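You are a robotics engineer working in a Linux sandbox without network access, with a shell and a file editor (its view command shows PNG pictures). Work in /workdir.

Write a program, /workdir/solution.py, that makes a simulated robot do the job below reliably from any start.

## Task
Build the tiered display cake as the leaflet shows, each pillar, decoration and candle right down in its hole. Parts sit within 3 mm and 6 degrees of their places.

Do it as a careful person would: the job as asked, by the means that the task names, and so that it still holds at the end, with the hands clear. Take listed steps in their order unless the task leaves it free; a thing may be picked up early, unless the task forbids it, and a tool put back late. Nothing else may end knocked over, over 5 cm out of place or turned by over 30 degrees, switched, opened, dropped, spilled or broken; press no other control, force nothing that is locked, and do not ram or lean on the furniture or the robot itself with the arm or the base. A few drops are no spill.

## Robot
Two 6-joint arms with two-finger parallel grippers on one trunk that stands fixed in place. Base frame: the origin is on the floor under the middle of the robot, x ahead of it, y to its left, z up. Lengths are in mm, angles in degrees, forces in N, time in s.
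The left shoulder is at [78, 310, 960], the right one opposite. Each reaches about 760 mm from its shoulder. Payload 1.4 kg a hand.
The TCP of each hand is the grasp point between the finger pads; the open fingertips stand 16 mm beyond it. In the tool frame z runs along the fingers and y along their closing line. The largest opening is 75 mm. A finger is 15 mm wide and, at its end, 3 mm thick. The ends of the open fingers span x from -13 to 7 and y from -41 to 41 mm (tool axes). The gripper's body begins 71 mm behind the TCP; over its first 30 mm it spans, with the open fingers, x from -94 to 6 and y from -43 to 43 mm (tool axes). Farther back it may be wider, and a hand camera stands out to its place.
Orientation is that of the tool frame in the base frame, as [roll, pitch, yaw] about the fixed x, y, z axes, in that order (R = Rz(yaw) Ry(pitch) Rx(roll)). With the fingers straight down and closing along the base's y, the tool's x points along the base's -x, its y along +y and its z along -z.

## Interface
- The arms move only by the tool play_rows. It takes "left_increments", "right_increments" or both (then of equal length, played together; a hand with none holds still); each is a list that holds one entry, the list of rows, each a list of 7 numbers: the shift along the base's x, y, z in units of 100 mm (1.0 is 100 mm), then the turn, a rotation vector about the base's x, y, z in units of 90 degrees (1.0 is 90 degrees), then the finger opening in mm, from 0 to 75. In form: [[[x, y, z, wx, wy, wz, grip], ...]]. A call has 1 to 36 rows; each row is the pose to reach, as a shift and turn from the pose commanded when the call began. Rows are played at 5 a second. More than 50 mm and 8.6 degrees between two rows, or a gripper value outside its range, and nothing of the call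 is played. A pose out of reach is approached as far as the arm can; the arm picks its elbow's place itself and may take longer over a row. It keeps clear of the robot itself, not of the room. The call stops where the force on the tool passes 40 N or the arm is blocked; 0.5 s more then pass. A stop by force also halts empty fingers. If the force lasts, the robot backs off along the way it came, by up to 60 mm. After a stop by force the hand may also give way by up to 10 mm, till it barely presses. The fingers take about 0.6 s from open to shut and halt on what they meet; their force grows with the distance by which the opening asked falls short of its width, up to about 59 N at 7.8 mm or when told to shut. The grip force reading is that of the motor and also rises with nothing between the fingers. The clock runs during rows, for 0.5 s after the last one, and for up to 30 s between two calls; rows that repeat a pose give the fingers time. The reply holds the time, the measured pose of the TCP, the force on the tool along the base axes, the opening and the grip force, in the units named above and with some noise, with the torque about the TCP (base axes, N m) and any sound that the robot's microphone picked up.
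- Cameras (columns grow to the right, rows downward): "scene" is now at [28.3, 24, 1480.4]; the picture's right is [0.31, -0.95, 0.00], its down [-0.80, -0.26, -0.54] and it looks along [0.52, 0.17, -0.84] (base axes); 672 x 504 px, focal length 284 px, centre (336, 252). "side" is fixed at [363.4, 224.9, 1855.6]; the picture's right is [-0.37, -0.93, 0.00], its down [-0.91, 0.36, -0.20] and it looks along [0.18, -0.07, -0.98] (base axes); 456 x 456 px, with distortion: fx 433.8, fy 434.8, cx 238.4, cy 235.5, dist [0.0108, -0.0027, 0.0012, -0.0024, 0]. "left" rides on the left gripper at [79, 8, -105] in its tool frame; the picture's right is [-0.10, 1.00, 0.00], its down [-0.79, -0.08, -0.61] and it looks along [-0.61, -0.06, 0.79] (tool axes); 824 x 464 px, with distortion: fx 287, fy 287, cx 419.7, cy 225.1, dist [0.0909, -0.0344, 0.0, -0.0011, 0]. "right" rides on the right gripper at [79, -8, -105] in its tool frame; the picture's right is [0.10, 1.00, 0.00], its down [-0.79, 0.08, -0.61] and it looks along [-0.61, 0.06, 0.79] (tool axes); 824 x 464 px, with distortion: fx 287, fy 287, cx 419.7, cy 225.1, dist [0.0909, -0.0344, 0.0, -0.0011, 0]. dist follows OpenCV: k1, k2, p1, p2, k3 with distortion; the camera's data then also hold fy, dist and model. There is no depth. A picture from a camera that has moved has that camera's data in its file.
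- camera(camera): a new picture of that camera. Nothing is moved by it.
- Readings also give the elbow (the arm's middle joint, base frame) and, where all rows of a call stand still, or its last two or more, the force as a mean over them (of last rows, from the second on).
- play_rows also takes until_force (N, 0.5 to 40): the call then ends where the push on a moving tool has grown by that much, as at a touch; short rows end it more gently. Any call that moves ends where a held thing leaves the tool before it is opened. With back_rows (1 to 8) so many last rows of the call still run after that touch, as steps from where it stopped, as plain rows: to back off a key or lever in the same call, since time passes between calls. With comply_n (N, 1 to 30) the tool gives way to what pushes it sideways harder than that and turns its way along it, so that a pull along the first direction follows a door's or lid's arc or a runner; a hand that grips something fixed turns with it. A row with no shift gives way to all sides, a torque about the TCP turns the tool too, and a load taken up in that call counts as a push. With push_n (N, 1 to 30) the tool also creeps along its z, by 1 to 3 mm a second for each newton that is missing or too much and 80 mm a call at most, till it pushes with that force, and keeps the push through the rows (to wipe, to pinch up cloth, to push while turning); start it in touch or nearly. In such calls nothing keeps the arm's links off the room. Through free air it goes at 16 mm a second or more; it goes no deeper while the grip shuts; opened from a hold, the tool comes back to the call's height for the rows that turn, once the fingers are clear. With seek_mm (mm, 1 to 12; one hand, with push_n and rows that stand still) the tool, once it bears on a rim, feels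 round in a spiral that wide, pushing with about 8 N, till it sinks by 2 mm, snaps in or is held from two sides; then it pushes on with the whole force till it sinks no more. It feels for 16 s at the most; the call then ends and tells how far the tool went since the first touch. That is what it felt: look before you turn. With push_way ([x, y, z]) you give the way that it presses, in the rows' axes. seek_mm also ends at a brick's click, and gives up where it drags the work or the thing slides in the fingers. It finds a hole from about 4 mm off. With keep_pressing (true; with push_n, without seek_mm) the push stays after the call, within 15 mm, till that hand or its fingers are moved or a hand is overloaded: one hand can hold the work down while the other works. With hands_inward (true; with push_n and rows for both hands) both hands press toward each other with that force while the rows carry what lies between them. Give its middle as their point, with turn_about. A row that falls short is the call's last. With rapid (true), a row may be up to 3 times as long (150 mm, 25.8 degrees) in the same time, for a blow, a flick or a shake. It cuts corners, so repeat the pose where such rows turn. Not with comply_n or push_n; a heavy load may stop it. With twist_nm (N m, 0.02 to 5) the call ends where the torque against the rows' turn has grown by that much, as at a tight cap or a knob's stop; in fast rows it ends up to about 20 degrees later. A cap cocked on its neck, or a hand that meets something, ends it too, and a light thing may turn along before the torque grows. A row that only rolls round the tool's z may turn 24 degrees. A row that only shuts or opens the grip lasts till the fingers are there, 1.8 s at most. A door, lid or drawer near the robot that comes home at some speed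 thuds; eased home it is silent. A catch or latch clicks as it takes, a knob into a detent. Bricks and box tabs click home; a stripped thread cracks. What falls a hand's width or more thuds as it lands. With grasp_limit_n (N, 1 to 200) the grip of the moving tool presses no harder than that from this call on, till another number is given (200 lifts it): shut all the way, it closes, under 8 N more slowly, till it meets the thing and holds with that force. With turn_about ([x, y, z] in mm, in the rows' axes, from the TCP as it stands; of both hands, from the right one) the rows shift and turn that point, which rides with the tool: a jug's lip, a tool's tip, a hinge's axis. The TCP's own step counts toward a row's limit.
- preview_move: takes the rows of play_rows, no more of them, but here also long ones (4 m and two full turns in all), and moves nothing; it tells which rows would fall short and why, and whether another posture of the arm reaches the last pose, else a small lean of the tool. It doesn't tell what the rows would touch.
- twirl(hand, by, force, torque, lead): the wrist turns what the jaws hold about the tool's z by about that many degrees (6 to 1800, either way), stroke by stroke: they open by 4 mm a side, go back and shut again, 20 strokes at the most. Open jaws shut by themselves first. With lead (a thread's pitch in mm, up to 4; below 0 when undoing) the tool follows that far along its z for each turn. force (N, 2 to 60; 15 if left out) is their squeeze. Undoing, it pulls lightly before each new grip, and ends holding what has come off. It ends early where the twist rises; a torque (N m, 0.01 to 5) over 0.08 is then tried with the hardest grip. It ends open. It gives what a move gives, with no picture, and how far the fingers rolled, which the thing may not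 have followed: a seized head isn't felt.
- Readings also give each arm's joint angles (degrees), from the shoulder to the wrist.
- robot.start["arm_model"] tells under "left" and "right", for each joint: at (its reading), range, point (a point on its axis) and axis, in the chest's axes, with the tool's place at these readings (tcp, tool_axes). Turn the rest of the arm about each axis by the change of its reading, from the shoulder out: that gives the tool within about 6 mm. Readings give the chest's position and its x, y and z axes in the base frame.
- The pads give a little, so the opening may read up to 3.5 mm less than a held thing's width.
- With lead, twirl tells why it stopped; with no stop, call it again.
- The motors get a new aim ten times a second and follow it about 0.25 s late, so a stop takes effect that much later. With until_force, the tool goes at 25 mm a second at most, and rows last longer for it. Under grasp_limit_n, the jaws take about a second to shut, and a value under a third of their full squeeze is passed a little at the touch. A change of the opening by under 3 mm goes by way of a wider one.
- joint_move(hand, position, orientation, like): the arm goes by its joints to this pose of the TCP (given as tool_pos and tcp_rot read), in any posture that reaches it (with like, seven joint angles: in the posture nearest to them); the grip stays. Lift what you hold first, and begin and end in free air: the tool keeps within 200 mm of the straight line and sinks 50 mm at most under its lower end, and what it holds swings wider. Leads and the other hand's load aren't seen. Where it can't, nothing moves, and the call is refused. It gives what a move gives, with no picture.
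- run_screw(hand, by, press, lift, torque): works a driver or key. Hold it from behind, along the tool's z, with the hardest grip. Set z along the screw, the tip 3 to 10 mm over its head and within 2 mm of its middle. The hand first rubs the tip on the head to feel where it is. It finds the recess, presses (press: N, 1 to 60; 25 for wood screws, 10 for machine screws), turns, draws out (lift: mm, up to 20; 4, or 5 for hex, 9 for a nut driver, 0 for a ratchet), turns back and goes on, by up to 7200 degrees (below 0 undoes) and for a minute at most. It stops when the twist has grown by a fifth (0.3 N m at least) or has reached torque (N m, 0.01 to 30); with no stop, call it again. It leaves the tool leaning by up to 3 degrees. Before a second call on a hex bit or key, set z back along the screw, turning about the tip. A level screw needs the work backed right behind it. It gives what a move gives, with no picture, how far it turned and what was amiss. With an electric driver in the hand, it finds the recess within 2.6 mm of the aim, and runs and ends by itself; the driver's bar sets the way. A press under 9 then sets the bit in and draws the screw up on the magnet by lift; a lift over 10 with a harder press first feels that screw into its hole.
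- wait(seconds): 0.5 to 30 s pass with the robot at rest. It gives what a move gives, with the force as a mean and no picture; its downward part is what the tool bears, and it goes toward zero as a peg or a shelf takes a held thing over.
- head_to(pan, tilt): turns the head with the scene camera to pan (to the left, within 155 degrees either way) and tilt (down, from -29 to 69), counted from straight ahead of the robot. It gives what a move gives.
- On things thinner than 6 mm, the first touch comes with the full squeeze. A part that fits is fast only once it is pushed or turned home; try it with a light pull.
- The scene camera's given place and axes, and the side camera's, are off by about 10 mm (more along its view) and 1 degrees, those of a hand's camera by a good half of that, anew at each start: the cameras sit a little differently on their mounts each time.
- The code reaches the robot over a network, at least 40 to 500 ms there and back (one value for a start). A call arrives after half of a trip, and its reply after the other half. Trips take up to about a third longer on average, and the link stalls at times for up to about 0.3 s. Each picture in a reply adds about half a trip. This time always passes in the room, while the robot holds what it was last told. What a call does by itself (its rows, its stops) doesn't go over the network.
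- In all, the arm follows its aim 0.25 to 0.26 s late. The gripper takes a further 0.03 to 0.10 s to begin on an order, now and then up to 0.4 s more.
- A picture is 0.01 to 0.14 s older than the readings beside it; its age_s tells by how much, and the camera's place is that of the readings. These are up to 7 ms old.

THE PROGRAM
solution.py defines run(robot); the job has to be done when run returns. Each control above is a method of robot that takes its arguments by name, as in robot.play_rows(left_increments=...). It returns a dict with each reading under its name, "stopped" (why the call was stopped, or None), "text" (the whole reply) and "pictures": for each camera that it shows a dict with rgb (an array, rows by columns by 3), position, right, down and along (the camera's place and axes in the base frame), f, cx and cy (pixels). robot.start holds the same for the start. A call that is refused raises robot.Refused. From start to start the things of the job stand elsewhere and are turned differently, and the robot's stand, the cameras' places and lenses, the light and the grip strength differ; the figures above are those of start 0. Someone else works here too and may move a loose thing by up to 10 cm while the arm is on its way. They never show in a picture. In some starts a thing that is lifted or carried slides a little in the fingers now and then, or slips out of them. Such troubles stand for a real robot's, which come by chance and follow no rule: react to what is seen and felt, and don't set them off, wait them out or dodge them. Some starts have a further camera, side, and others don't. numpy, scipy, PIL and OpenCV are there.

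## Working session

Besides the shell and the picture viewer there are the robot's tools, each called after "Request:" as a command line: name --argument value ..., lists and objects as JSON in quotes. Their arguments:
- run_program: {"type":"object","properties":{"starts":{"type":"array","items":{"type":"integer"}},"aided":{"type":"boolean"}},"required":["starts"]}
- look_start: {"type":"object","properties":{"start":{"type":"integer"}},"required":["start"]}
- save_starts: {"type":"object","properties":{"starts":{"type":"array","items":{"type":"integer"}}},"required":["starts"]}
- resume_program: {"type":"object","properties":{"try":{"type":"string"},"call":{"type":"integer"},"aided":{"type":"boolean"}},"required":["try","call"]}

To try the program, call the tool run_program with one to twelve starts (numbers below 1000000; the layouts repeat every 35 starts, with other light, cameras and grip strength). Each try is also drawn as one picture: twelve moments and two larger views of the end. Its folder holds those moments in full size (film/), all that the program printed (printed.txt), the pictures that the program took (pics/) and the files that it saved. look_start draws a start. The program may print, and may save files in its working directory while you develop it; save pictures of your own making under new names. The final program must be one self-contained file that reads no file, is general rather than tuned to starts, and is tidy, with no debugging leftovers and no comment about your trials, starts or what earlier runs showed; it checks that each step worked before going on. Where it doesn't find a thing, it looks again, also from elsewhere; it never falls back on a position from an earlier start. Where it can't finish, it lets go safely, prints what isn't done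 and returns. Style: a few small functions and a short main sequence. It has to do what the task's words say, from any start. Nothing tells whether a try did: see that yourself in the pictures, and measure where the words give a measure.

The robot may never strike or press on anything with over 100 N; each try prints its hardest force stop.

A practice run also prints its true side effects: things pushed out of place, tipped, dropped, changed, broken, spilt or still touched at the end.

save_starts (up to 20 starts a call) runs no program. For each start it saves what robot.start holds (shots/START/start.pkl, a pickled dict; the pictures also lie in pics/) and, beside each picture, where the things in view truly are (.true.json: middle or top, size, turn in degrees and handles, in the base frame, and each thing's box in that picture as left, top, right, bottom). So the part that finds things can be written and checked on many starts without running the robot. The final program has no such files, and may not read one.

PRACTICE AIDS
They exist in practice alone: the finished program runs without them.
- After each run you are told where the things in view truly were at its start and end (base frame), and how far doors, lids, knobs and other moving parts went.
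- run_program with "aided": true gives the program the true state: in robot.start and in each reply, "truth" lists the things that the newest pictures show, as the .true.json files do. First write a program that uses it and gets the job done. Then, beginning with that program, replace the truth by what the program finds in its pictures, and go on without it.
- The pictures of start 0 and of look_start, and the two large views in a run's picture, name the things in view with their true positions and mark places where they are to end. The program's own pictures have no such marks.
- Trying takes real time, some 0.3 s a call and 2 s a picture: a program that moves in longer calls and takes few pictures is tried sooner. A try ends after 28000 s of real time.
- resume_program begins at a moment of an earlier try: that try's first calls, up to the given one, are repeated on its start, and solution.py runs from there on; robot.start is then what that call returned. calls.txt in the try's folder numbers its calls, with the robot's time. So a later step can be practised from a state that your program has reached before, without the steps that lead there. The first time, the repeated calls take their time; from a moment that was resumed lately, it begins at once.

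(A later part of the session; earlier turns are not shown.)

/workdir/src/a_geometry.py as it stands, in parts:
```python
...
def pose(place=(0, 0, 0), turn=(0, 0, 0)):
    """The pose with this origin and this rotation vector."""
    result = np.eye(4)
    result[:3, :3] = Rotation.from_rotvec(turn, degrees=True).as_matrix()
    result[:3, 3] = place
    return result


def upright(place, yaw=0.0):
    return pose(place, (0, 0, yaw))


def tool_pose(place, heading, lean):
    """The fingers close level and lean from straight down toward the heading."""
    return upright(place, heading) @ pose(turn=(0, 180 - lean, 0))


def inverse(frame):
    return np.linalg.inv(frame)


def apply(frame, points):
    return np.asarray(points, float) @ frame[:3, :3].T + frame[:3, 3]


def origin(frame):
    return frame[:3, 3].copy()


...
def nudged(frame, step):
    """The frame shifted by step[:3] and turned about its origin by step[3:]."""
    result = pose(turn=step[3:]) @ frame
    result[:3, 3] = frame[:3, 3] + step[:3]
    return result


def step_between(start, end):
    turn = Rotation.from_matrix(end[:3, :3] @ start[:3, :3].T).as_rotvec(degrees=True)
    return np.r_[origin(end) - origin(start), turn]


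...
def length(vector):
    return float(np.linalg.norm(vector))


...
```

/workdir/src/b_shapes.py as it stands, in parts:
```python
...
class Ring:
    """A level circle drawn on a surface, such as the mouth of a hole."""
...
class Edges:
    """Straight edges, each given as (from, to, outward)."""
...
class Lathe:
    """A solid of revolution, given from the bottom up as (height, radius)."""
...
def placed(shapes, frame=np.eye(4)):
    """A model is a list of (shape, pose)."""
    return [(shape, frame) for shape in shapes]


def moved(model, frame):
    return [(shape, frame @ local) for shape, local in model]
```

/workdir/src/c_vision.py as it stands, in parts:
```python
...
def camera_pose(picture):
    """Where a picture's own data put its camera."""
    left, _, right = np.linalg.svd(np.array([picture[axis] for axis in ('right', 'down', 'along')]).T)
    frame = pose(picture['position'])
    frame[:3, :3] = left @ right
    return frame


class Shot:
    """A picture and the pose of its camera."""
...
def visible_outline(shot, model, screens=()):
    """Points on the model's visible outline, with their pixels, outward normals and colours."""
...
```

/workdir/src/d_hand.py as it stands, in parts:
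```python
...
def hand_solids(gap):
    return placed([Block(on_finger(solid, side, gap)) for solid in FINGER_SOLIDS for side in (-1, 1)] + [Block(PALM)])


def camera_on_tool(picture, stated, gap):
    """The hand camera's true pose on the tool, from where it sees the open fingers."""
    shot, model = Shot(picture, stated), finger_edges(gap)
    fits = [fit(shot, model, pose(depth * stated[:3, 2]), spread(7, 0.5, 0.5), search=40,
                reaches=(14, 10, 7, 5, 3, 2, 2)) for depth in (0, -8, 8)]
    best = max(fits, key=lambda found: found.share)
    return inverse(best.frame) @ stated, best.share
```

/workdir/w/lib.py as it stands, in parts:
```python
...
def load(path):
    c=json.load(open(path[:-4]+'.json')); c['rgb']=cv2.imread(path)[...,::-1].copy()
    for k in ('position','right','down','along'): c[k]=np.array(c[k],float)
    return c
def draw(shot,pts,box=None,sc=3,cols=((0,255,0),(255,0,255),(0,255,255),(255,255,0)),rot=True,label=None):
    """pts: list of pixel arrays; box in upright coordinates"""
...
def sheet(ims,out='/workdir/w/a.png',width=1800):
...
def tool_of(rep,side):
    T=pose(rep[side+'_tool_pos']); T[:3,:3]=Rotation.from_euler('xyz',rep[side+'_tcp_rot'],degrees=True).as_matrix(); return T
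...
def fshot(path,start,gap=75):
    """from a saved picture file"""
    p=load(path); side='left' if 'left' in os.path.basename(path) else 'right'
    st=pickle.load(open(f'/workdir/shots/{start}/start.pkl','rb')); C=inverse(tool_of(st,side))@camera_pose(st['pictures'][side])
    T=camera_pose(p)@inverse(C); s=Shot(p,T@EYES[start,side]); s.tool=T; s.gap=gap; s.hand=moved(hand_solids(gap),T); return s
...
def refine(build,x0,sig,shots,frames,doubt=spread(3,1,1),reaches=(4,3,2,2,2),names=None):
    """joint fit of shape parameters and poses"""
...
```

View /workdir/w/a.png

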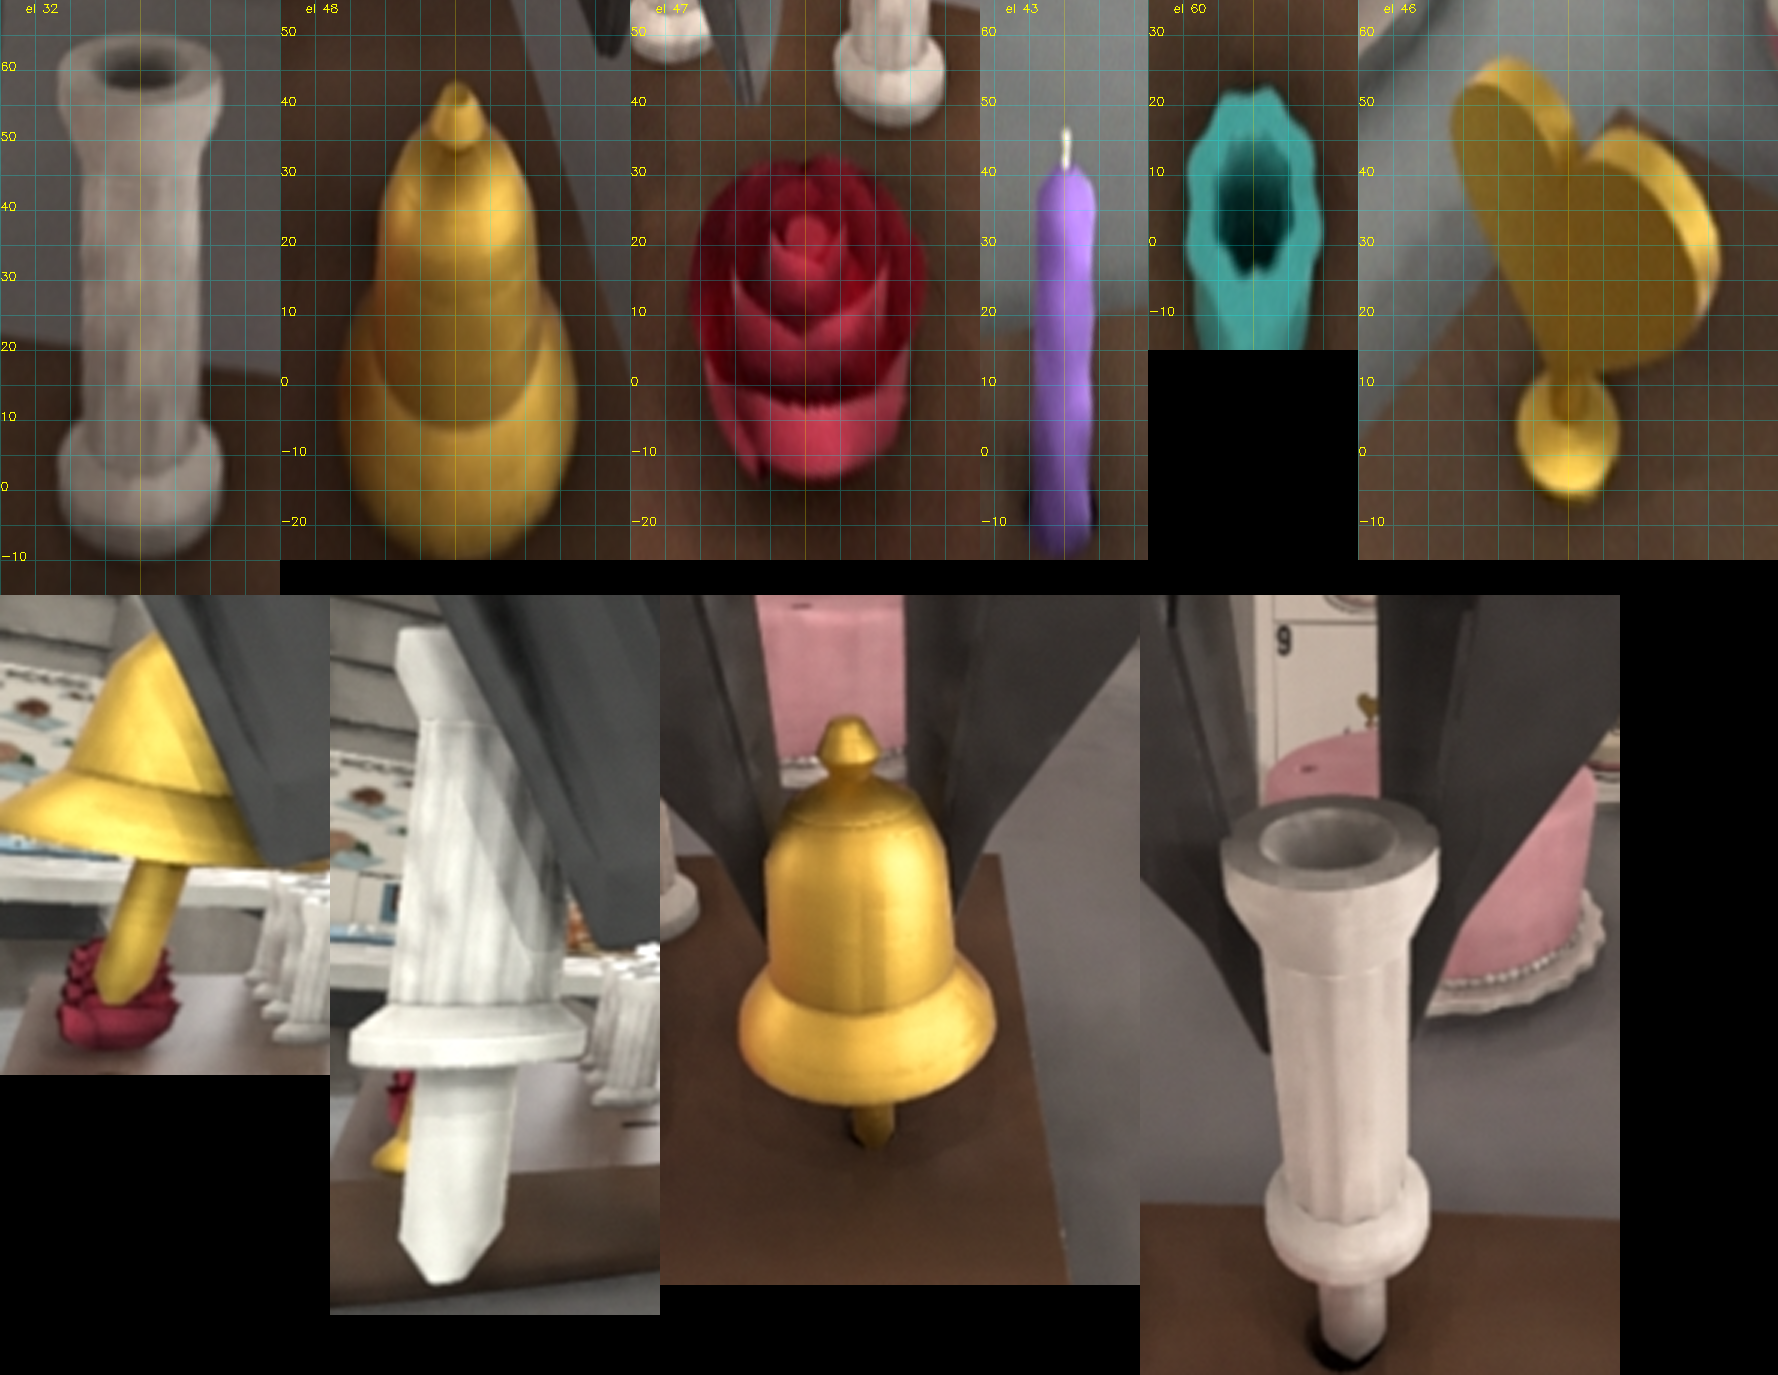

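```bash
cd /workdir/w; cat > t.py <<'E'
from lib import *
FL,FR=pickle.load(open('rackposes.pkl','rb')); P='../runs/006_start0/pics/'
def box(far,near,left,right,top):
    c=[(far,left),(far,right),(near,right),(near,left)]; out=[(1,0,0),(0,-1,0),(-1,0,0),(0,1,0)]
    e=[((*c[i],top),(*c[(i+1)%4],top),out[i]) for i in (0,1,3)]+[((*c[2],0),(*c[3],0),(-1,0,-1))]+[((*c[i],0),(*c[i],top),out[j]) for i,j in ((2,1),(3,3))]
    return [Edges(e,WOOD)]
def build(x):
    far,near,half,top,rf,zf,zs,rs,z1,z2, b0,bz1,br1,bz2,br2,bz3,br3,bz4,bz5,br5,bz6,rh=x
    pil=Lathe([(0,rf),(zf,rf),(zs,rs),(z1,rs),(z2,rf),(102-top,rf)],LIGHT)
    bell=Lathe([(0,b0),(2,b0),(bz1,br1),(bz2,br2),(bz3,br3),(bz4,2.5),(bz5,br5),(bz6,1.5)],GOLD)
    m=placed(box(far,near,half,-half,top))
    for i in range(4): m+=placed([pil,Ring((0,0,102-top),rh,DARK)],pose((28,100-50*i,top)))
    return m+placed([bell],pose((-28,-100,top)))
ks=list(FL); shots=[fshot(P+k+'.png',0) for k in ks]
x,fr=refine(build,[54,-54,125,42,11.5,3,7,8.4,50,56, 17,8,12,24,10,29,7.5,32,36,3.8,40,6],2,shots,[FL[k] for k in ks],names='far,near,half,top,rf,zf,zs,rs,z1,z2,b0,bz1,br1,bz2,br2,bz3,br3,bz4,bz5,br5,bz6,rh'.split(','))
ims=[draw(s,[visible_outline(s,moved(build(x),F),s.hand)[1]],None,1.8) for s,F in zip(shots[1:3],fr[1:3])]
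FL=dict(zip(ks,fr))
def build(x):
    far,near,left,right,top,rc,zc,rh,zh,rh0,hx,hy,hr,hz=x
    can=Lathe([(top,rc),(zc-3,rc),(zc,1.5)],PURPLE); hol=Lathe([(top,rh0),(zh-3,rh),(zh,rh)],TEAL)
    m=placed(box(far,near,left,right,top))
    for i in range(4): m+=placed([can],pose((28,50-50*i,0)))+placed([hol],pose((-28,50-50*i,0)))
    return m+placed([Lathe([(0,hr),(hz,hr)],GOLD)],pose((hx,hy,top)))
ks=list(FR); shots=[fshot(P+k+'.png',0) for k in ks]
x,fr=refine(build,[50,-55,123,-122,25,4,69,8.3,40,6.5,-2,98,7,2.5],[4,4,4,4,4,1,3,1,.1,1,4,4,1,1],shots,[FR[k] for k in ks],reaches=(8,6,4,3,2,2),names='far,near,left,right,top,rc,zc,rh,zh,rh0,hx,hy,hr,hz'.split(','))
ims+=[draw(s,[visible_outline(s,moved(build(x),F),s.hand)[1]],None,1.8) for s,F in zip(shots,fr)]
FR=dict(zip(ks,fr)); pickle.dump((FL,FR),open('rackposes2.pkl','wb'))
sheet(ims,width=1900)
E
time python3 t.py
```

```text
median res 0.17 far=54.2(0.1) near=-54.8(0.1) half=124.6(0.1) top=42.3(0.1) rf=11.6(0.0) zf=3.8(0.1) zs=8.0(0.6) rs=8.4(0.0) z1=47.4(0.3) z2=54.8(0.1) b0=16.6(0.1) bz1=8.0(2.0) br1=12.3(0.4) bz2=23.9(0.3) br2=10.6(0.1) bz3=29.2(0.4) br3=8.7(0.2) bz4=32.0(2.0) bz5=37.2(1.1) br5=3.8(0.5) bz6=41.5(0.3) rh=6.8(0.1)
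median res 0.23 far=54.7(0.3) near=-55.0(0.2) left=124.7(0.3) right=-124.5(0.2) top=25.4(0.3) rc=4.1(0.0) zc=72.2(0.2) rh=9.1(0.1) zh=40.0(0.1) rh0=7.4(0.1) hx=0.6(0.2) hy=100.5(0.2) hr=7.4(0.1) hz=1.3(0.4)
real	0m22.757s
user	0m17.857s
sys	0m0.726s
```

View /workdir/w/a.png

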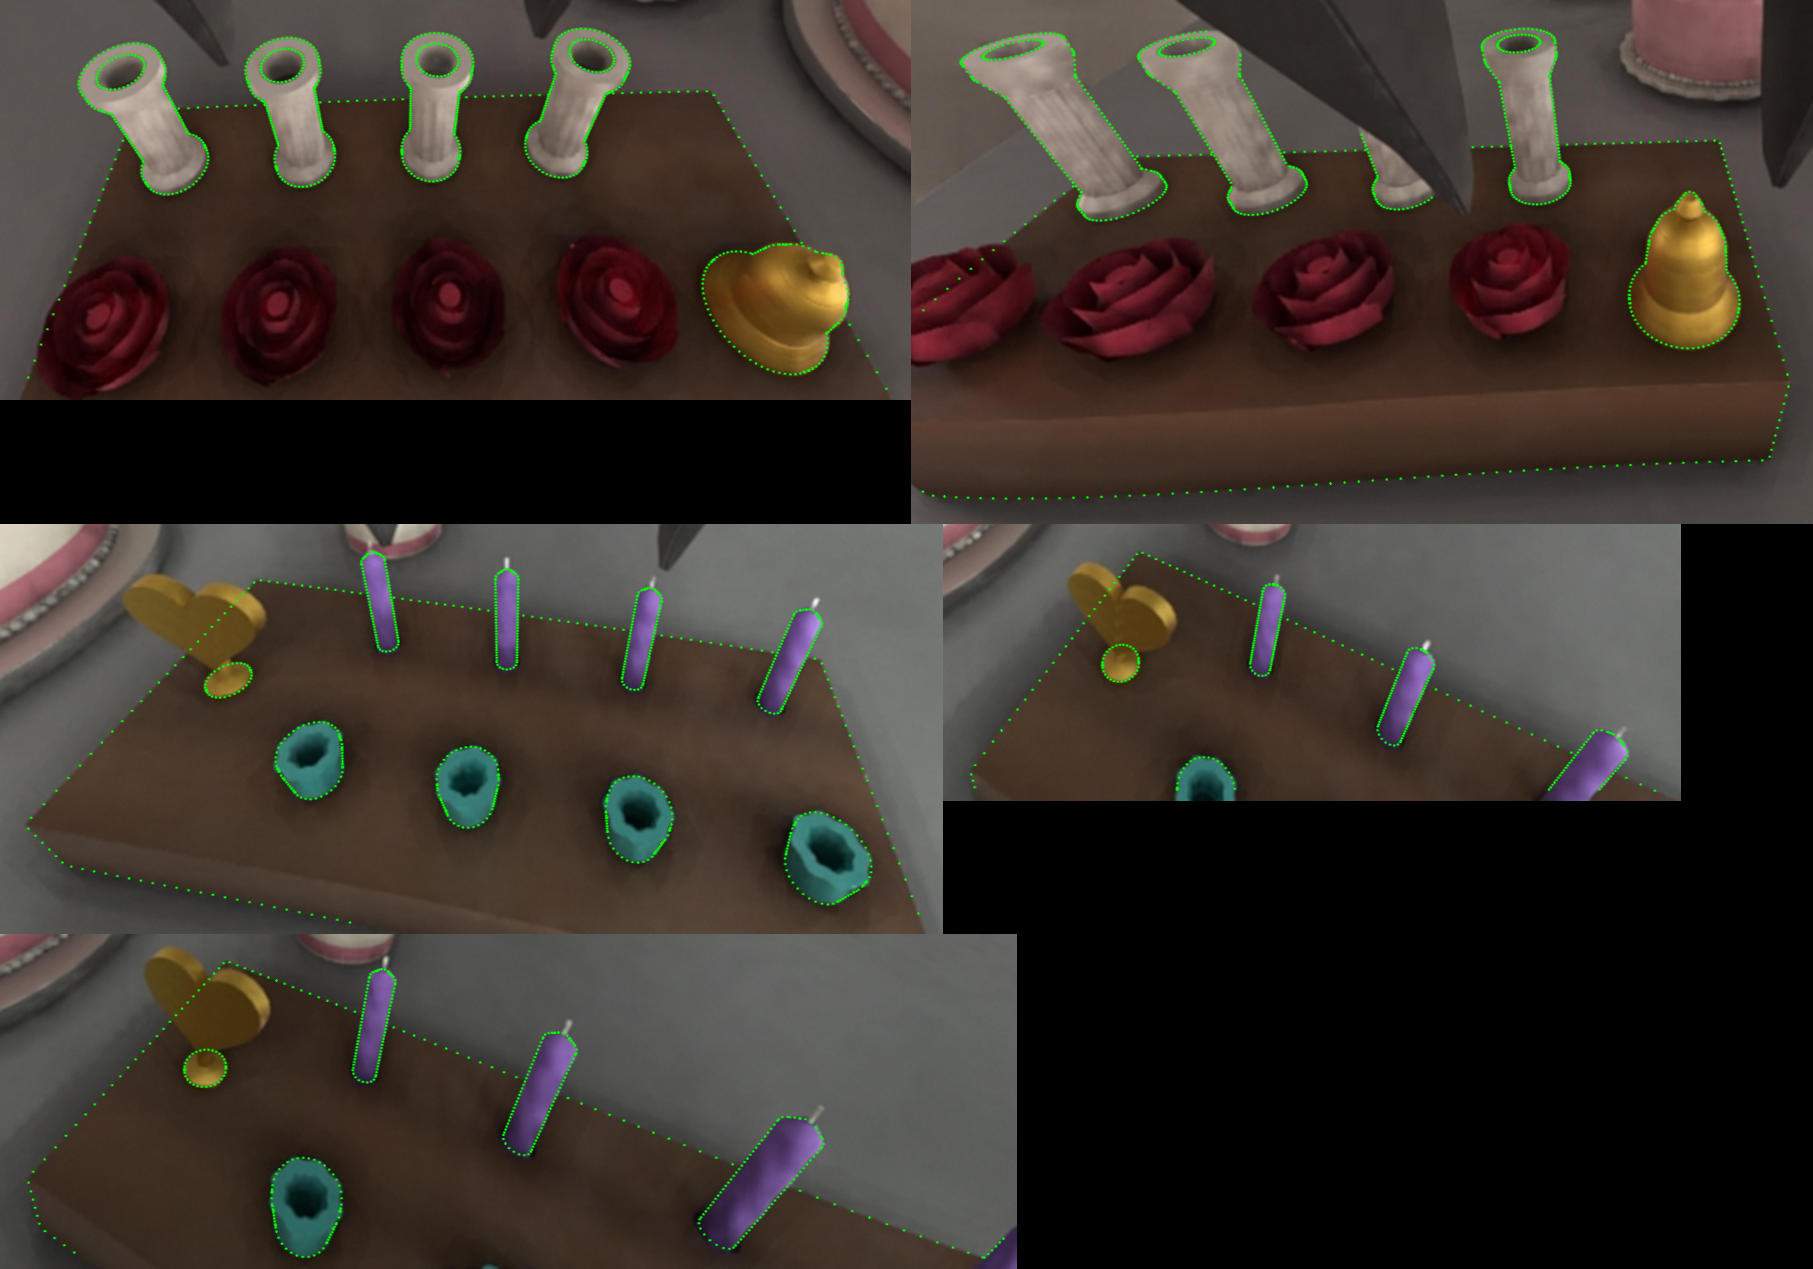

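```bash
cd /workdir; cat > src/e_kinematics.py <<'E'

# ---------------------------------------------------------------- kinematics
# Joints: swing, shoulder, elbow, wrist pitch, wrist yaw, roll.

UPPER_ARM, FOREARM, WRIST_LINK, SHOULDER_OFFSET = 264.0, 252.3, 74.0, 20.0
WRIST_IN_TOOL = np.array([-44.0, 0.0, -166.4])


def arm_joints(base, tool):
    """The joint angles for a tool pose, and how far the arm is from its limits there."""
    wrist, x, z = apply(tool, WRIST_IN_TOOL) - base, tool[:3, 0], tool[:3, 2]
    swing = np.arctan2(wrist[1], wrist[0])
    ahead = np.array([np.cos(swing), np.sin(swing), 0])
    across = np.cross(UP, ahead)
    pitch = np.arctan2(z @ ahead, z[2]) % (2 * np.pi)
    out = wrist @ ahead - SHOULDER_OFFSET - WRIST_LINK * np.sin(pitch)
    high = wrist[2] - WRIST_LINK * np.cos(pitch)
    span = np.hypot(out, high)
    elbow = np.arccos(np.clip((span ** 2 - UPPER_ARM ** 2 - FOREARM ** 2) / (2 * UPPER_ARM * FOREARM), -1, 1))
    shoulder = np.arctan2(out, high) - np.arctan2(FOREARM * np.sin(elbow), UPPER_ARM + FOREARM * np.cos(elbow))
    unrolled = np.cross(across, ahead * np.sin(pitch) + UP * np.cos(pitch))
    joints = np.degrees([swing, shoulder, elbow, pitch - shoulder - elbow, np.arcsin(np.clip(z @ across, -1, 1)),
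                         np.arctan2(np.cross(unrolled, x) @ z, unrolled @ x)])
    return joints, min(UPPER_ARM + FOREARM - span, *(3 * ((88, 88, 118) - abs(joints[3:] - (13.8, 0, 0)))))


def arm_tool(base, joints):
    """The tool pose for these joint angles."""
    frame = upright(base, joints[0]) @ pose((SHOULDER_OFFSET, 0, 0))
    for angle, link in zip(joints[1:4], (UPPER_ARM, FOREARM, WRIST_LINK)):
        frame = frame @ pose(turn=(0, angle, 0)) @ pose((0, 0, link))
    return frame @ pose(turn=(-joints[4], 0, 0)) @ pose(turn=(0, 0, joints[5])) @ pose(-WRIST_IN_TOOL)

E
cd w; cat > t.py <<'E'
from lib import *
B=np.array([60,300,960.])
T=tool_pose((550,180,900),-40,30); q,s=arm_joints(B,T); print(q,s,step_between(T,arm_tool(B,q)))
print({(tuple(pickle.load(open(f'../shots/{s}/start.pkl','rb'))['chest position'])) for s in range(35)})
for s in (0,4):
    L=pickle.load(open(f'../runs/007_start{s}/log.pkl','rb')); qp=None; rows=[]
    for i,e in enumerate(L):
        C=pose(e['cp']); C[:3,:3]=e['cr'].as_matrix() if hasattr(e['cr'],'as_matrix') else Rotation.from_rotvec(e['cr']).as_matrix()
        qc=arm_joints(B,C)[0]; q=arm_joints(B,tool_of(e['rep'],'left'))[0]
        if qp is not None: rows.append([i,*(q-qp),*(qc-q),*q])
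        qp=q
    rows=np.array(rows)
    for j in range(6):
        for name,sel in (('small',rows[:,0]<61),('large',rows[:,0]>63)):
            up=rows[sel&(rows[:,1+j]>.15),7+j]; dn=rows[sel&(rows[:,1+j]<-.15),7+j]
            if len(up) and len(dn): print(s,j,name,'up %.2f±%.2f (%d) down %.2f±%.2f (%d)  half %.2f'%(up.mean(),up.std(),len(up),dn.mean(),dn.std(),len(dn),(up.mean()-dn.mean())/2))
E
python3 t.py
```

```text
[-11.3   37.69  60.69  54.76 -13.89  25.37] 70.68802266158292 [-0.  0.  0.  0.  0.  0.]
{(-0.1, -0.1, 959.9), (0.3, -0.1, 960.0), (0.1, -0.3, 960.1), (0.2, -0.0, 960.0), (-0.0, 0.0, 959.9), (-0.1, -0.0, 960.0), (-0.1, 0.0, 960.1), (0.2, -0.0, 960.1), (-0.2, 0.0, 960.2), (0.1, 0.0, 959.9), (-0.2, 0.1, 960.0), (0.1, 0.1, 960.0), (-0.0, 0.1, 959.9), (0.1, 0.1, 960.1), (0.1, -0.2, 960.1), (0.0, -0.1, 960.0), (0.1, 0.1, 959.9), (-0.1, -0.2, 959.9), (-0.0, -0.1, 960.2), (-0.1, -0.1, 960.0), (-0.1, -0.1, 960.2), (0.1, -0.1, 960.1), (-0.0, -0.0, 960.0), (0.2, 0.2, 960.1), (0.0, 0.0, 960.1), (-0.1, 0.2, 959.9)}Traceback (most recent call last):
  File "/workdir/w/t.py", line 8, in <module>
    C=pose(e['cp']); C[:3,:3]=e['cr'].as_matrix() if hasattr(e['cr'],'as_matrix') else Rotation.from_rotvec(e['cr']).as_matrix()
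                     ~^^^^^^^
ValueError: could not broadcast input array from shape (3,3,3) into shape (3,3)
```

```bash
cd /workdir/w; sed -i "s/C\[:3,:3\]=e\['cr'\].as_matrix.*/C[:3,:3]=e['cr']/; /chest position/d" t.py; python3 t.py
```

```text
[-11.3   37.69  60.69  54.76 -13.89  25.37] 70.68802266158292 [-0.  0.  0.  0.  0.  0.]
0 0 small up 0.11±0.13 (6) down -0.27±0.05 (11)  half 0.19
0 0 large up 0.20±0.19 (13) down -0.28±0.16 (13)  half 0.24
0 1 small up 0.83±0.25 (10) down -0.89±0.11 (8)  half 0.86
0 1 large up 0.95±0.18 (12) down -0.21±0.82 (14)  half 0.58
0 2 small up 0.24±0.22 (23) down -0.63±0.45 (19)  half 0.43
0 2 large up 0.10±0.65 (14) down -0.92±0.41 (13)  half 0.51
0 3 small up 0.52±0.31 (15) down -0.28±0.28 (19)  half 0.40
0 3 large up 0.61±0.35 (13) down 0.04±0.73 (14)  half 0.29
0 4 large up 0.53±0.17 (13) down -0.44±0.17 (13)  half 0.49
0 5 small up 0.31±0.05 (5) down -0.42±0.03 (6)  half 0.37
0 5 large up 0.33±0.18 (13) down -0.42±0.19 (14)  half 0.38
4 0 small up 0.26±0.12 (6) down -0.28±0.13 (9)  half 0.27
4 0 large up 0.23±0.08 (13) down -0.24±0.09 (13)  half 0.23
4 1 small up 0.86±0.14 (9) down -1.00±0.12 (8)  half 0.93
4 1 large up 0.97±0.20 (12) down -0.16±0.89 (14)  half 0.57
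4 2 small up 0.39±0.21 (19) down -0.73±0.32 (17)  half 0.56
4 2 large up 0.11±0.64 (14) down -1.08±0.34 (13)  half 0.60
4 3 small up 0.57±0.14 (10) down -0.48±0.15 (16)  half 0.53
4 3 large up 0.77±0.28 (13) down -0.14±0.64 (14)  half 0.46
4 4 large up 0.46±0.15 (13) down -0.58±0.16 (13)  half 0.52
4 5 small up 0.20±0.04 (4) down -0.56±0.03 (7)  half 0.38
4 5 large up 0.38±0.14 (13) down -0.37±0.12 (14)  half 0.37
```

```bash
cd /workdir; cat > src/f_arm.py <<'E'

# ---------------------------------------------------------------- the arms

FRICTION = np.array([0.25, 0.9, 0.7, 0.55, 0.48, 0.37])    # how far a joint trails its command
ROW_MM, ROW_DEGREES, MOST_ROWS = 30.0, 4.5, 36


def plain_numbers(values):
    return np.asarray(values, float).tolist()


def straight_path(start, goal, pace=ROW_MM):
    step = step_between(start, goal)
    count = int(max(1, np.ceil(length(step[:3]) / pace), np.ceil(length(step[3:]) / ROW_DEGREES)))
    return [nudged(start, step * (k + 1) / count) for k in range(count)]


class Arm:
    """One arm. It leads each joint by its friction, so that the tool arrives where it is sent."""

    def __init__(self, robot, side):
        self.robot, self.side = robot, side
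        self.base = np.array([60.0, 300.0 if side == 'left' else -300.0, 960.0])
        self.read(robot.start)
        self.command, self.opening = self.tool, 75.0
        self.lead_up, self.lead_down = FRICTION.copy(), -FRICTION
        self.camera = inverse(self.tool) @ camera_pose(robot.start['pictures'][side])

    def read(self, reply):
        self.tool = pose(reply[f'{self.side}_tool_pos'])
        self.tool[:3, :3] = Rotation.from_euler('xyz', reply[f'{self.side}_tcp_rot'], degrees=True).as_matrix()
        self.gap = reply[f'{self.side}_finger_gap']
        self.force = np.array(reply[f'{self.side}_contact_force'])

    def joints(self, tool):
        return arm_joints(self.base, tool)[0]

    def slack(self, tool):
        return arm_joints(self.base, tool)[1]

    def jump(self, goal):
        """Goes by the joints, which also puts the command on a known pose."""
        turn = Rotation.from_matrix(goal[:3, :3]).as_euler('xyz', degrees=True)
        self.read(self.robot.joint_move(hand=self.side, position=plain_numbers(origin(goal)),
                                        orientation=plain_numbers(turn)))
        self.command = goal

    def play(self, commands, **options):
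        """Plays these commanded poses; tells whether all of them were played."""
        for first in range(0, len(commands), MOST_ROWS):
            part = commands[first:first + MOST_ROWS]
            rows = [plain_numbers([*step_between(self.command, goal) / np.repeat([100, 90], 3), self.opening])
                    for goal in part]
            reply = self.robot.play_rows(**{f'{self.side}_increments': [rows]}, **options)
            self.read(reply)
            self.reply = reply
            self.command = self.tool if reply['stopped'] else part[-1]
            if reply['stopped']:
                return False
        return True

    def follow(self, path, **options):
        """Takes the tool through these poses."""
        before = self.joints(self.tool)
        last, aim, commands = before, self.joints(self.command), []
        for goal in path:
            wanted = self.joints(goal)
            change, last = wanted - last, wanted
            aim = np.where(abs(change) < 0.02, aim + change, wanted + np.where(change > 0, self.lead_up, self.lead_down))
            commands += straight_path(commands[-1] if commands else self.command, arm_tool(self.base, aim), 45)
        done = self.play(commands + commands[-1:], **options)
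        if done:
            self.learn_friction(self.joints(self.tool) - before, change)
        return done

    def learn_friction(self, travel, last_change):
        lead = self.joints(self.command) - self.joints(self.tool)
        rose, fell = (travel > 0.1) & (last_change > 0), (travel < -0.1) & (last_change < 0)
        self.lead_up = np.select([rose, fell], [lead, lead + 2 * FRICTION], np.maximum(self.lead_up, lead))
        self.lead_down = np.select([fell, rose], [lead, lead - 2 * FRICTION], np.minimum(self.lead_down, lead))

    def move(self, *goals, pace=ROW_MM, **options):
        path = [self.tool]
        for goal in goals:
            path += straight_path(path[-1], goal, pace)
        return self.follow(path[1:], **options)

    def grip(self, opening, **options):
        self.opening = float(np.clip(opening, 0, 75))
        self.play([self.command] * 2, **options)

    def picture(self):
        reply = self.robot.camera(camera=self.side)
        self.read(reply)
        return reply['pictures'][self.side]

    def look(self):
        shot = Shot(self.picture(), self.tool @ self.camera)
        shot.hand = moved(hand_solids(self.gap), self.tool)
        return shot

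E
cat > w/dev.py <<'E'

import pickle, time
def LOG(*a):
    with np.printoptions(suppress=True,precision=2,linewidth=200): print(*a,file=open('log.txt','a'))
SHOTS=[]
def keep(arm,name):
    p=arm.picture(); SHOTS.append(dict(name=name,side=arm.side,pic=p,tool=arm.tool,camera=arm.camera,gap=arm.gap)); pickle.dump(SHOTS,open('shots.pkl','wb'))
    s=Shot(p,arm.tool@arm.camera); s.hand=moved(hand_solids(arm.gap),arm.tool); return s
def calib(arm):
    arm.jump(tool_pose((520,450 if arm.side=='left' else -330,1100),0,70)); arm.camera,sh=camera_on_tool(arm.picture(),arm.camera,75); LOG('calib',sh)
E
cat >> w/lib.py <<'E'
def kept(run):
    out={}
    for e in pickle.load(open(glob.glob(f'/workdir/runs/{run}*')[0]+'/shots.pkl','rb')):
        s=Shot(e['pic'],e['tool']@e['camera']); s.tool=e['tool']; s.gap=e['gap']; s.hand=moved(hand_solids(s.gap),s.tool); s.side=e['side']; out[e['name']]=s
    return out
E
cat src/[a-f]_*.py w/dev.py > solution.py; cat >> solution.py <<'E'
def run(robot):
    L,R=Arm(robot,'left'),Arm(robot,'right'); calib(L); calib(R)
    rng=np.random.default_rng(0)
    goal=tool_pose((560,200,930),-15,35); L.move(goal); LOG('first',step_between(L.tool,goal))
    for k in range(14):
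        goal=nudged(goal,np.r_[rng.normal(size=3)*(2 if k<8 else 12),0,0,0]); out=[]
        for i in range(3):
            L.move(goal,pace=10); out.append(step_between(L.tool,goal).round(1))
        LOG(k,*out)
    LOG(L.lead_up,L.lead_down)
    # tiers
    for n,(p,h,l) in enumerate([((600,430,900),0,25),((640,430,880),0,40),((650,480,830),-20,55),((620,450,960),0,15)]):
        L.move(tool_pose(p,h,l)); keep(L,f'pink{n}')
    L.move(tool_pose((450,300,960),-20,20))
    for n,(p,h,l) in enumerate([((450,220,930),-15,15),((410,230,850),-15,35)]):
        L.move(tool_pose(p,h,l)); keep(L,f'cake{n}')
    R.move(tool_pose((480,-150,980),20,30))
    for n,(p,h,l) in enumerate([((590,-70,880),15,30),((620,-60,850),20,45),((470,-40,860),10,15),((420,-130,850),0,20),((420,-130,900),0,5)]):
        R.move(tool_pose(p,h,l)); keep(R,f'small{n}')
    R.move(tool_pose((400,-100,950),20,30)); R.move(tool_pose((430,30,900),45,45))
    # push the cake's side from the left, toward -y
    L.grip(0); L.move(tool_pose((540,315,900),-10,20)); L.move(tool_pose((540,315,800),-10,20),pace=15); keep(L,'prepush'); keep(R,'side0')
    for k in range(6):
        L.move(tool_pose((540,300-6*k,800),-10,20),pace=4); LOG('push',origin(L.tool),origin(L.command),L.force,L.reply['stopped'])
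        if abs(L.force[1])>20: break
    keep(R,'side1')
    L.move(tool_pose((540,315,800),-10,20)); L.move(tool_pose((540,315,950),-10,20))
    # camera housing onto the cake
    L.move(tool_pose((670,160,900),-10,65)); keep(R,'side2')
    for k in range(12):
        L.move(tool_pose((670,160,890-5*k),-10,65),pace=4); LOG('cam',origin(L.tool),origin(L.tool@L.camera),origin(L.command),L.force,L.reply['stopped'])
        if L.force[2]>12: break
    keep(R,'side3'); L.move(tool_pose((600,200,950),-10,50))
E
```

```text
(no output)
```

Request:
run_program --starts '[0]'

```text
start 0: the program crashed; ended at 2 s after 2 calls; force stops 0; side effects: none; picture: runs/010_start0/film.png
truly, at the start (base frame, mm): large cake tier middle [548.0, 180.0, 781.0], turned -94.0 degrees; cake pillar middle [504.0, 609.0, 796.0], turned -92.0 degrees; sugar rose middle [448.0, 611.0, 781.0], turned -92.0 degrees; candle holder middle [478.0, -231.0, 765.0], turned -91.0 degrees; cake candle middle [534.0, -232.0, 780.0], turned -91.0 degrees; cake pillar middle [503.0, 559.0, 796.0], turned -92.0 degrees; sugar rose middle [447.0, 561.0, 781.0], turned -92.0 degrees; candle holder middle [479.0, -181.0, 765.0], turned -91.0 degrees; cake candle middle [535.0, -182.0, 780.0], turned -91.0 degrees; cake pillar middle [501.0, 509.0, 796.0], turned -92.0 degrees; sugar rose middle [445.0, 511.0, 781.0], turned -92.0 degrees; candle holder middle [480.0, -131.0, 765.0], turned -91.0 degrees; cake candle middle [536.0, -132.0, 780.0], turned -91.0 degrees; cake pillar middle [500.0, 459.0, 796.0], turned -92.0 degrees; sugar rose middle [444.0, 461.0, 781.0], turned -92.0 degrees; candle holder middle [481.0, -81.0, 765.0], turned -91.0 degrees
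truly, at the end (base frame, mm): large cake tier middle [548.0, 180.0, 781.0], turned -94.0 degrees; cake pillar middle [504.0, 609.0, 796.0], turned -92.0 degrees; sugar rose middle [448.0, 611.0, 781.0], turned -92.0 degrees; candle holder middle [478.0, -231.0, 765.0], turned -91.0 degrees; cake candle middle [534.0, -232.0, 780.0], turned -91.0 degrees; cake pillar middle [503.0, 559.0, 796.0], turned -92.0 degrees; sugar rose middle [447.0, 561.0, 781.0], turned -92.0 degrees; candle holder middle [479.0, -181.0, 765.0], turned -91.0 degrees; cake candle middle [535.0, -182.0, 780.0], turned -91.0 degrees; cake pillar middle [501.0, 509.0, 796.0], turned -92.0 degrees; sugar rose middle [445.0, 511.0, 781.0], turned -92.0 degrees; candle holder middle [480.0, -131.0, 765.0], turned -91.0 degrees; cake candle middle [536.0, -132.0, 780.0], turned -91.0 degrees; cake pillar middle [500.0, 459.0, 796.0], turned -92.0 degrees; sugar rose middle [444.0, 461.0, 781.0], turned -92.0 degrees; candle holder middle [481.0, -81.0, 765.0], turned -91.0 degrees
Traceback (most recent call last):
  File "solution.py", line 567, in run
    L,R=Arm(robot,'left'),Arm(robot,'right'); calib(L); calib(R)
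                                              ~~~~~^^^
  File "solution.py", line 565, in calib
    arm.jump(tool_pose((520,450 if arm.side=='left' else -330,1100),0,70)); arm.camera,sh=camera_on_tool(arm.picture(),arm.camera,75); LOG('calib',sh)
                                                                                                         ~~~~~~~~~~~^^
  File "solution.py", line 548, in picture
    self.read(reply)
    ~~~~~~~~~^^^^^^^
  File "solution.py", line 484, in read
    self.tool = pose(reply[f'{self.side}_tool_pos'])
                     ~~~~~^^^^^^^^^^^^^^^^^^^^^^^^^
KeyError: 'left_tool_pos'
```

```bash
cd /workdir; python3 - <<'E'
for f in ('src/f_arm.py','solution.py'):
    s=open(f).read()
    s=s.replace("""        reply = self.robot.camera(camera=self.side)
        self.read(reply)
        return reply['pictures'][self.side]""","""        return self.robot.camera(camera=self.side)['pictures'][self.side]""")
    open(f,'w').write(s)
E
```

```text
(no output)
```

Request:
run_program --starts '[0]'

```text
start 0: the program ran to its end; ended at 151 s after 100 calls; force stops 0; side effects: none; picture: runs/011_start0/film.png
truly, at the start (base frame, mm): large cake tier middle [548.0, 180.0, 781.0], turned -94.0 degrees; cake pillar middle [504.0, 609.0, 796.0], turned -92.0 degrees; sugar rose middle [448.0, 611.0, 781.0], turned -92.0 degrees; candle holder middle [478.0, -231.0, 765.0], turned -91.0 degrees; cake candle middle [534.0, -232.0, 780.0], turned -91.0 degrees; cake pillar middle [503.0, 559.0, 796.0], turned -92.0 degrees; sugar rose middle [447.0, 561.0, 781.0], turned -92.0 degrees; candle holder middle [479.0, -181.0, 765.0], turned -91.0 degrees; cake candle middle [535.0, -182.0, 780.0], turned -91.0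 degrees; cake pillar middle [501.0, 509.0, 796.0], turned -92.0 degrees; sugar rose middle [445.0, 511.0, 781.0], turned -92.0 degrees; candle holder middle [480.0, -131.0, 765.0], turned -91.0 degrees; cake candle middle [536.0, -132.0, 780.0], turned -91.0 degrees; cake pillar middle [500.0, 459.0, 796.0], turned -92.0 degrees; sugar rose middle [444.0, 461.0, 781.0], turned -92.0 degrees; candle holder middle [481.0, -81.0, 765.0], turned -91.0 degrees
truly, at the end (base frame, mm): large cake tier middle [547.0, 164.0, 781.0], turned -95.0 degrees; cake pillar middle [504.0, 609.0, 796.0], turned -92.0 degrees; sugar rose middle [448.0, 611.0, 781.0], turned -92.0 degrees; candle holder middle [478.0, -231.0, 765.0], turned -91.0 degrees; cake candle middle [534.0, -232.0, 780.0], turned -91.0 degrees; cake pillar middle [503.0, 559.0, 796.0], turned -92.0 degrees; sugar rose middle [447.0, 561.0, 781.0], turned -92.0 degrees; candle holder middle [479.0, -181.0, 765.0], turned -91.0 degrees; cake candle middle [535.0, -182.0, 780.0], turned -91.0 degrees; cake pillar middle [501.0, 509.0, 796.0], turned -93.0 degrees; sugar rose middle [445.0, 511.0, 781.0], turned -92.0 degrees; candle holder middle [480.0, -131.0, 765.0], turned -91.0 degrees; cake candle middle [536.0, -132.0, 780.0], turned -91.0 degrees; cake pillar middle [500.0, 459.0, 796.0], turned -92.0 degrees; sugar rose middle [444.0, 461.0, 781.0], turned -92.0 degrees; candle holder middle [481.0, -81.0, 765.0], turned -91.0 degrees
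```

```bash
cd /workdir; cat runs/011_start0/log.txt
```

```text
calib 0.9897260273972602
calib 0.9417808219178082
first [ 1.3   2.2   0.    0.13  0.17 -0.04]
0 [-0.  -0.3  0.4  0.  -0.3  0.3] [ 1.  -0.8  2.6 -0.4 -0.1 -0.3] [-2.  -1.1 -4.   0.3  0.2  0.3]
1 [ 1.1 -0.6  5.1 -0.2 -0.5 -0.3] [-1.8 -1.2 -3.3  0.3  0.2  0.1] [ 0.7 -0.3  1.9 -0.4 -0.1 -0.3]
2 [ 1.3  0.8  2.   0.2 -0.4  0.6] [-2.3  2.1 -2.5  0.   0.7 -0.3] [ 4.8 -1.4  5.9 -0.1 -1.1  0.1]
3 [-3.1 -0.1 -2.5 -0.1  0.8 -0.1] [ 1.6 -0.1  0.1  0.4 -0.4  0. ] [-3.   0.1 -2.1 -0.3  0.6 -0.1]
4 [ 1.9  0.8  5.7  0.1 -0.8  0.1] [-1.  -3.1 -5.4 -0.2  0.5 -0.1] [ 1.1  2.5  0.7  0.4  0.1 -0.1]
5 [-0.6 -2.2 -0.7 -0.5 -0.3 -0.3] [ 2.   3.5  3.7  0.2 -0.3  0.6] [ 0.4 -0.4 -1.4  0.   0.1 -0.1]
6 [-5.1  0.7 -3.3  0.2  0.9  0.2] [ 5.2 -0.7  6.6 -0.2 -1.2  0.1] [-5.3 -1.5 -7.8 -0.1  1.1 -0.3]
7 [ 5.2  0.6  6.8  0.  -1.6  0.2] [-3.  -0.7 -1.8 -0.2  0.8 -0.3] [ 2.  -1.2  1.2  0.  -0.6  0.1]
8 [-3.7  2.4 -3.1  0.4  0.6  0.3] [ 5.8 -2.1  6.3 -0.2 -1.1  0.1] [-4.   2.7 -6.9  0.3  0.9 -0.1]
9 [ 2.4  0.2  4.2 -0.2 -0.2  0.1] [ 0.7 -0.7  0.   0.1 -0.3 -0.1] [-0.9  1.1 -1.6 -0.2  0.3  0.2]
10 [ 1.2 -1.5  2.3  0.1 -0.1  0. ] [ 0.8 -0.2 -0.1  0.3 -0.2 -0.2] [-3.9  0.9 -3.1 -0.4  0.8  0.1]
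11 [ 2.3  0.   1.1  0.3 -0.3  0.2] [ 0.1  1.2 -0.3 -0.2 -0.3 -0.4] [-0.3 -0.1  2.2  0.2  0.2  0. ]
12 [ 1.2 -2.   1.7 -0.3 -0.6 -0.2] [-2.4  1.9 -2.3  0.5  0.6  0.2] [ 1.7 -1.9 -0.2 -0.6 -0.3 -0. ]
13 [-0.3 -0.1 -2.7  0.3  0.3 -0.1] [ 0.   0.2 -1.4  0.   0.1  0.1] [ 0.6  1.1  7.  -0.3 -0.3 -0.2]
[ 0.07  0.55 -0.03  1.05  0.12  0.61] [-0.43 -1.25 -1.43 -0.05 -0.84 -0.13]
push [537.8 299.3 797.1] [541.7  298.75 804.82] [ 4.3  0.3 -2. ] None
push [542.6 293.2 803.3] [547.49 293.37 813.7 ] [ 0.9  0.8 -2.5] None
push [538.2 291.2 796.5] [536.16 288.41 790.02] [-0.4  0.9  1.3] None
push [541.  285.7 801.7] [541.77 279.08 799.32] [-5.8  2.3 -0.4] None
push [541.5 284.4 802.4] [541.66 266.53 806.37] [ 4.1  3.6 -0.5] None
push [542.5 268.8 802.2] [538.39 252.26 795.38] [-7.9  3.4  1.1] None
cam [673.4 159.9 894.2] [559.83 182.76 866.09] [676.24 161.6  889.81] [-5.9  0.6  1.2] None
cam [668.9 158.3 880.9] [555.1  183.03 855.45] [665.28 158.46 870.43] [-2.   0.6  1.2] None
cam [669.5 162.4 879.3] [555.46 185.32 853.23] [667.75 166.42 869.56] [ 0.  -0.8  2.8] None
cam [668.7 158.8 873.3] [554.78 182.05 847.01] [666.99 158.75 865.26] [-1.2 -0.3  2.7] None
cam [672.2 161.3 874.6] [558.52 184.33 847.11] [675.99 164.07 872.08] [-7.6  2.4  2.3] None
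cam [668.8 159.4 864.5] [554.82 182.6  838.43] [665.9  159.06 852.42] [ 0.5 -0.1  4.1] None
cam [669.2 161.2 864.1] [555.27 184.65 838.02] [667.67 162.24 847.86] [-0.9 -1.   4.8] None
cam [668.8 159.2 863.5] [554.92 182.88 837.43] [667.36 158.58 838.63] [-5.9  1.6  8.9] None
cam [669.2 160.  862.1] [555.32 183.72 836.03] [667.8  159.57 825.17] [-8.   2.3 16.8] None
```

```bash
cd /workdir; cat src/[a-f]_*.py w/dev.py > solution.py; cat >> solution.py <<'E'
def run(robot):
    L=Arm(robot,'left'); L.jump(tool_pose((540,200,960),-15,35)); D=[]
    q0=L.joints(L.command); cur=np.zeros(6)
    def go(tag,seq):
        nonlocal cur
        L.play([arm_tool(L.base,q0+s) for s in seq]); cur=np.zeros(6)+seq[-1]
        D.append((tag,cur.copy(),L.joints(L.tool)-q0,L.reply['left_joint angles']))
    S=np.array([.5,1,1,1,1,1])*np.array([1,1,-1,1,1,1])
    for v in list(np.arange(0.2,2.5,0.2))+list(np.arange(2.2,-1.7,-0.2)): go('stair',[v*S,v*S])
    for n in (1,3,8):
        for v in (1.0,-1.0,1.5,-1.5,2,-2,4,-4):
            a=cur.copy(); go(f'rev{n}',[a+(v*S-a)*(k+1)/n for k in range(n)]+[v*S])
    for hold in (1,2):
        for v in (3,-3,3,-3):
            go('away',[(cur+v*S)/2,v*S,v*S]); seq=[cur/2]
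            for k,a in enumerate(np.linspace(1.4,0.0,12 if hold==1 else 12)): seq+=[S*a*(-1)**k]*hold
            go(f'dither{hold}',seq+[0*S])
    pickle.dump(D,open('D.pkl','wb'))
E
```

```text
(no output)
```

Request:
run_program --starts '[0]'

```text
start 0: the program crashed; ended at 50 s after 40 calls; force stops 0; side effects: none; picture: runs/012_start0/film.png
truly, at the start (base frame, mm): large cake tier middle [548.0, 180.0, 781.0], turned -94.0 degrees; cake pillar middle [504.0, 609.0, 796.0], turned -92.0 degrees; sugar rose middle [448.0, 611.0, 781.0], turned -92.0 degrees; candle holder middle [478.0, -231.0, 765.0], turned -91.0 degrees; cake candle middle [534.0, -232.0, 780.0], turned -91.0 degrees; cake pillar middle [503.0, 559.0, 796.0], turned -92.0 degrees; sugar rose middle [447.0, 561.0, 781.0], turned -92.0 degrees; candle holder middle [479.0, -181.0, 765.0], turned -91.0 degrees; cake candle middle [535.0, -182.0, 780.0], turned -91.0 degrees; cake pillar middle [501.0, 509.0, 796.0], turned -92.0 degrees; sugar rose middle [445.0, 511.0, 781.0], turned -92.0 degrees; candle holder middle [480.0, -131.0, 765.0], turned -91.0 degrees; cake candle middle [536.0, -132.0, 780.0], turned -91.0 degrees; cake pillar middle [500.0, 459.0, 796.0], turned -92.0 degrees; sugar rose middle [444.0, 461.0, 781.0], turned -92.0 degrees; candle holder middle [481.0, -81.0, 765.0], turned -91.0 degrees
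truly, at the end (base frame, mm): large cake tier middle [548.0, 180.0, 781.0], turned -94.0 degrees; cake pillar middle [504.0, 609.0, 796.0], turned -92.0 degrees; sugar rose middle [448.0, 611.0, 781.0], turned -92.0 degrees; candle holder middle [478.0, -231.0, 765.0], turned -91.0 degrees; cake candle middle [534.0, -232.0, 780.0], turned -91.0 degrees; cake pillar middle [503.0, 559.0, 796.0], turned -92.0 degrees; sugar rose middle [447.0, 561.0, 781.0], turned -92.0 degrees; candle holder middle [479.0, -181.0, 765.0], turned -91.0 degrees; cake candle middle [535.0, -182.0, 780.0], turned -91.0 degrees; cake pillar middle [501.0, 509.0, 796.0], turned -92.0 degrees; sugar rose middle [445.0, 511.0, 781.0], turned -92.0 degrees; candle holder middle [480.0, -131.0, 765.0], turned -91.0 degrees; cake candle middle [536.0, -132.0, 780.0], turned -91.0 degrees; cake pillar middle [500.0, 459.0, 796.0], turned -92.0 degrees; sugar rose middle [444.0, 461.0, 781.0], turned -92.0 degrees; candle holder middle [481.0, -81.0, 765.0], turned -91.0 degrees
Traceback (most recent call last):
  File "solution.py", line 575, in run
    a=cur.copy(); go(f'rev{n}',[a+(v*S-a)*(k+1)/n for k in range(n)]+[v*S])
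                  ~~^^^^^^^^^^^^^^^^^^^^^^^^^^^^^^^^^^^^^^^^^^^^^^^^^^^^^^^
  File "solution.py", line 569, in go
    L.play([arm_tool(L.base,q0+s) for s in seq]); cur=np.zeros(6)+seq[-1]
    ~~~~~~^^^^^^^^^^^^^^^^^^^^^^^^^^^^^^^^^^^^^^
  File "solution.py", line 508, in play
    reply = self.robot.play_rows(**{f'{self.side}_increments': [rows]}, **options)
Refused: row 1 steps farther than a row can; nothing moved
```

```bash
cd /workdir/w; cat > t.py <<'E'
from lib import *
D=pickle.load(open('../runs/012_start0/D.pkl','rb'))
for tag,c,q,j in D: print(tag,'%.1f'%c[1],'q',q,'lead',c-q)
E
python3 t.py
```

```text
Traceback (most recent call last):
  File "/workdir/w/t.py", line 2, in <module>
    D=pickle.load(open('../runs/012_start0/D.pkl','rb'))
                  ~~~~^^^^^^^^^^^^^^^^^^^^^^^^^^^^^^^^^
FileNotFoundError: [Errno 2] No such file or directory: '../runs/012_start0/D.pkl'
```

```bash
cd /workdir; sed -i 's/(1.0,-1.0,1.5,-1.5,2,-2,4,-4)/(0.8,-0.8,1.1,-1.1,1.4,-1.4,1.8,-1.8)/; s/for v in (3,-3,3,-3)/for v in (2,-2,2,-2)/' solution.py
```

```text
(no output)
```

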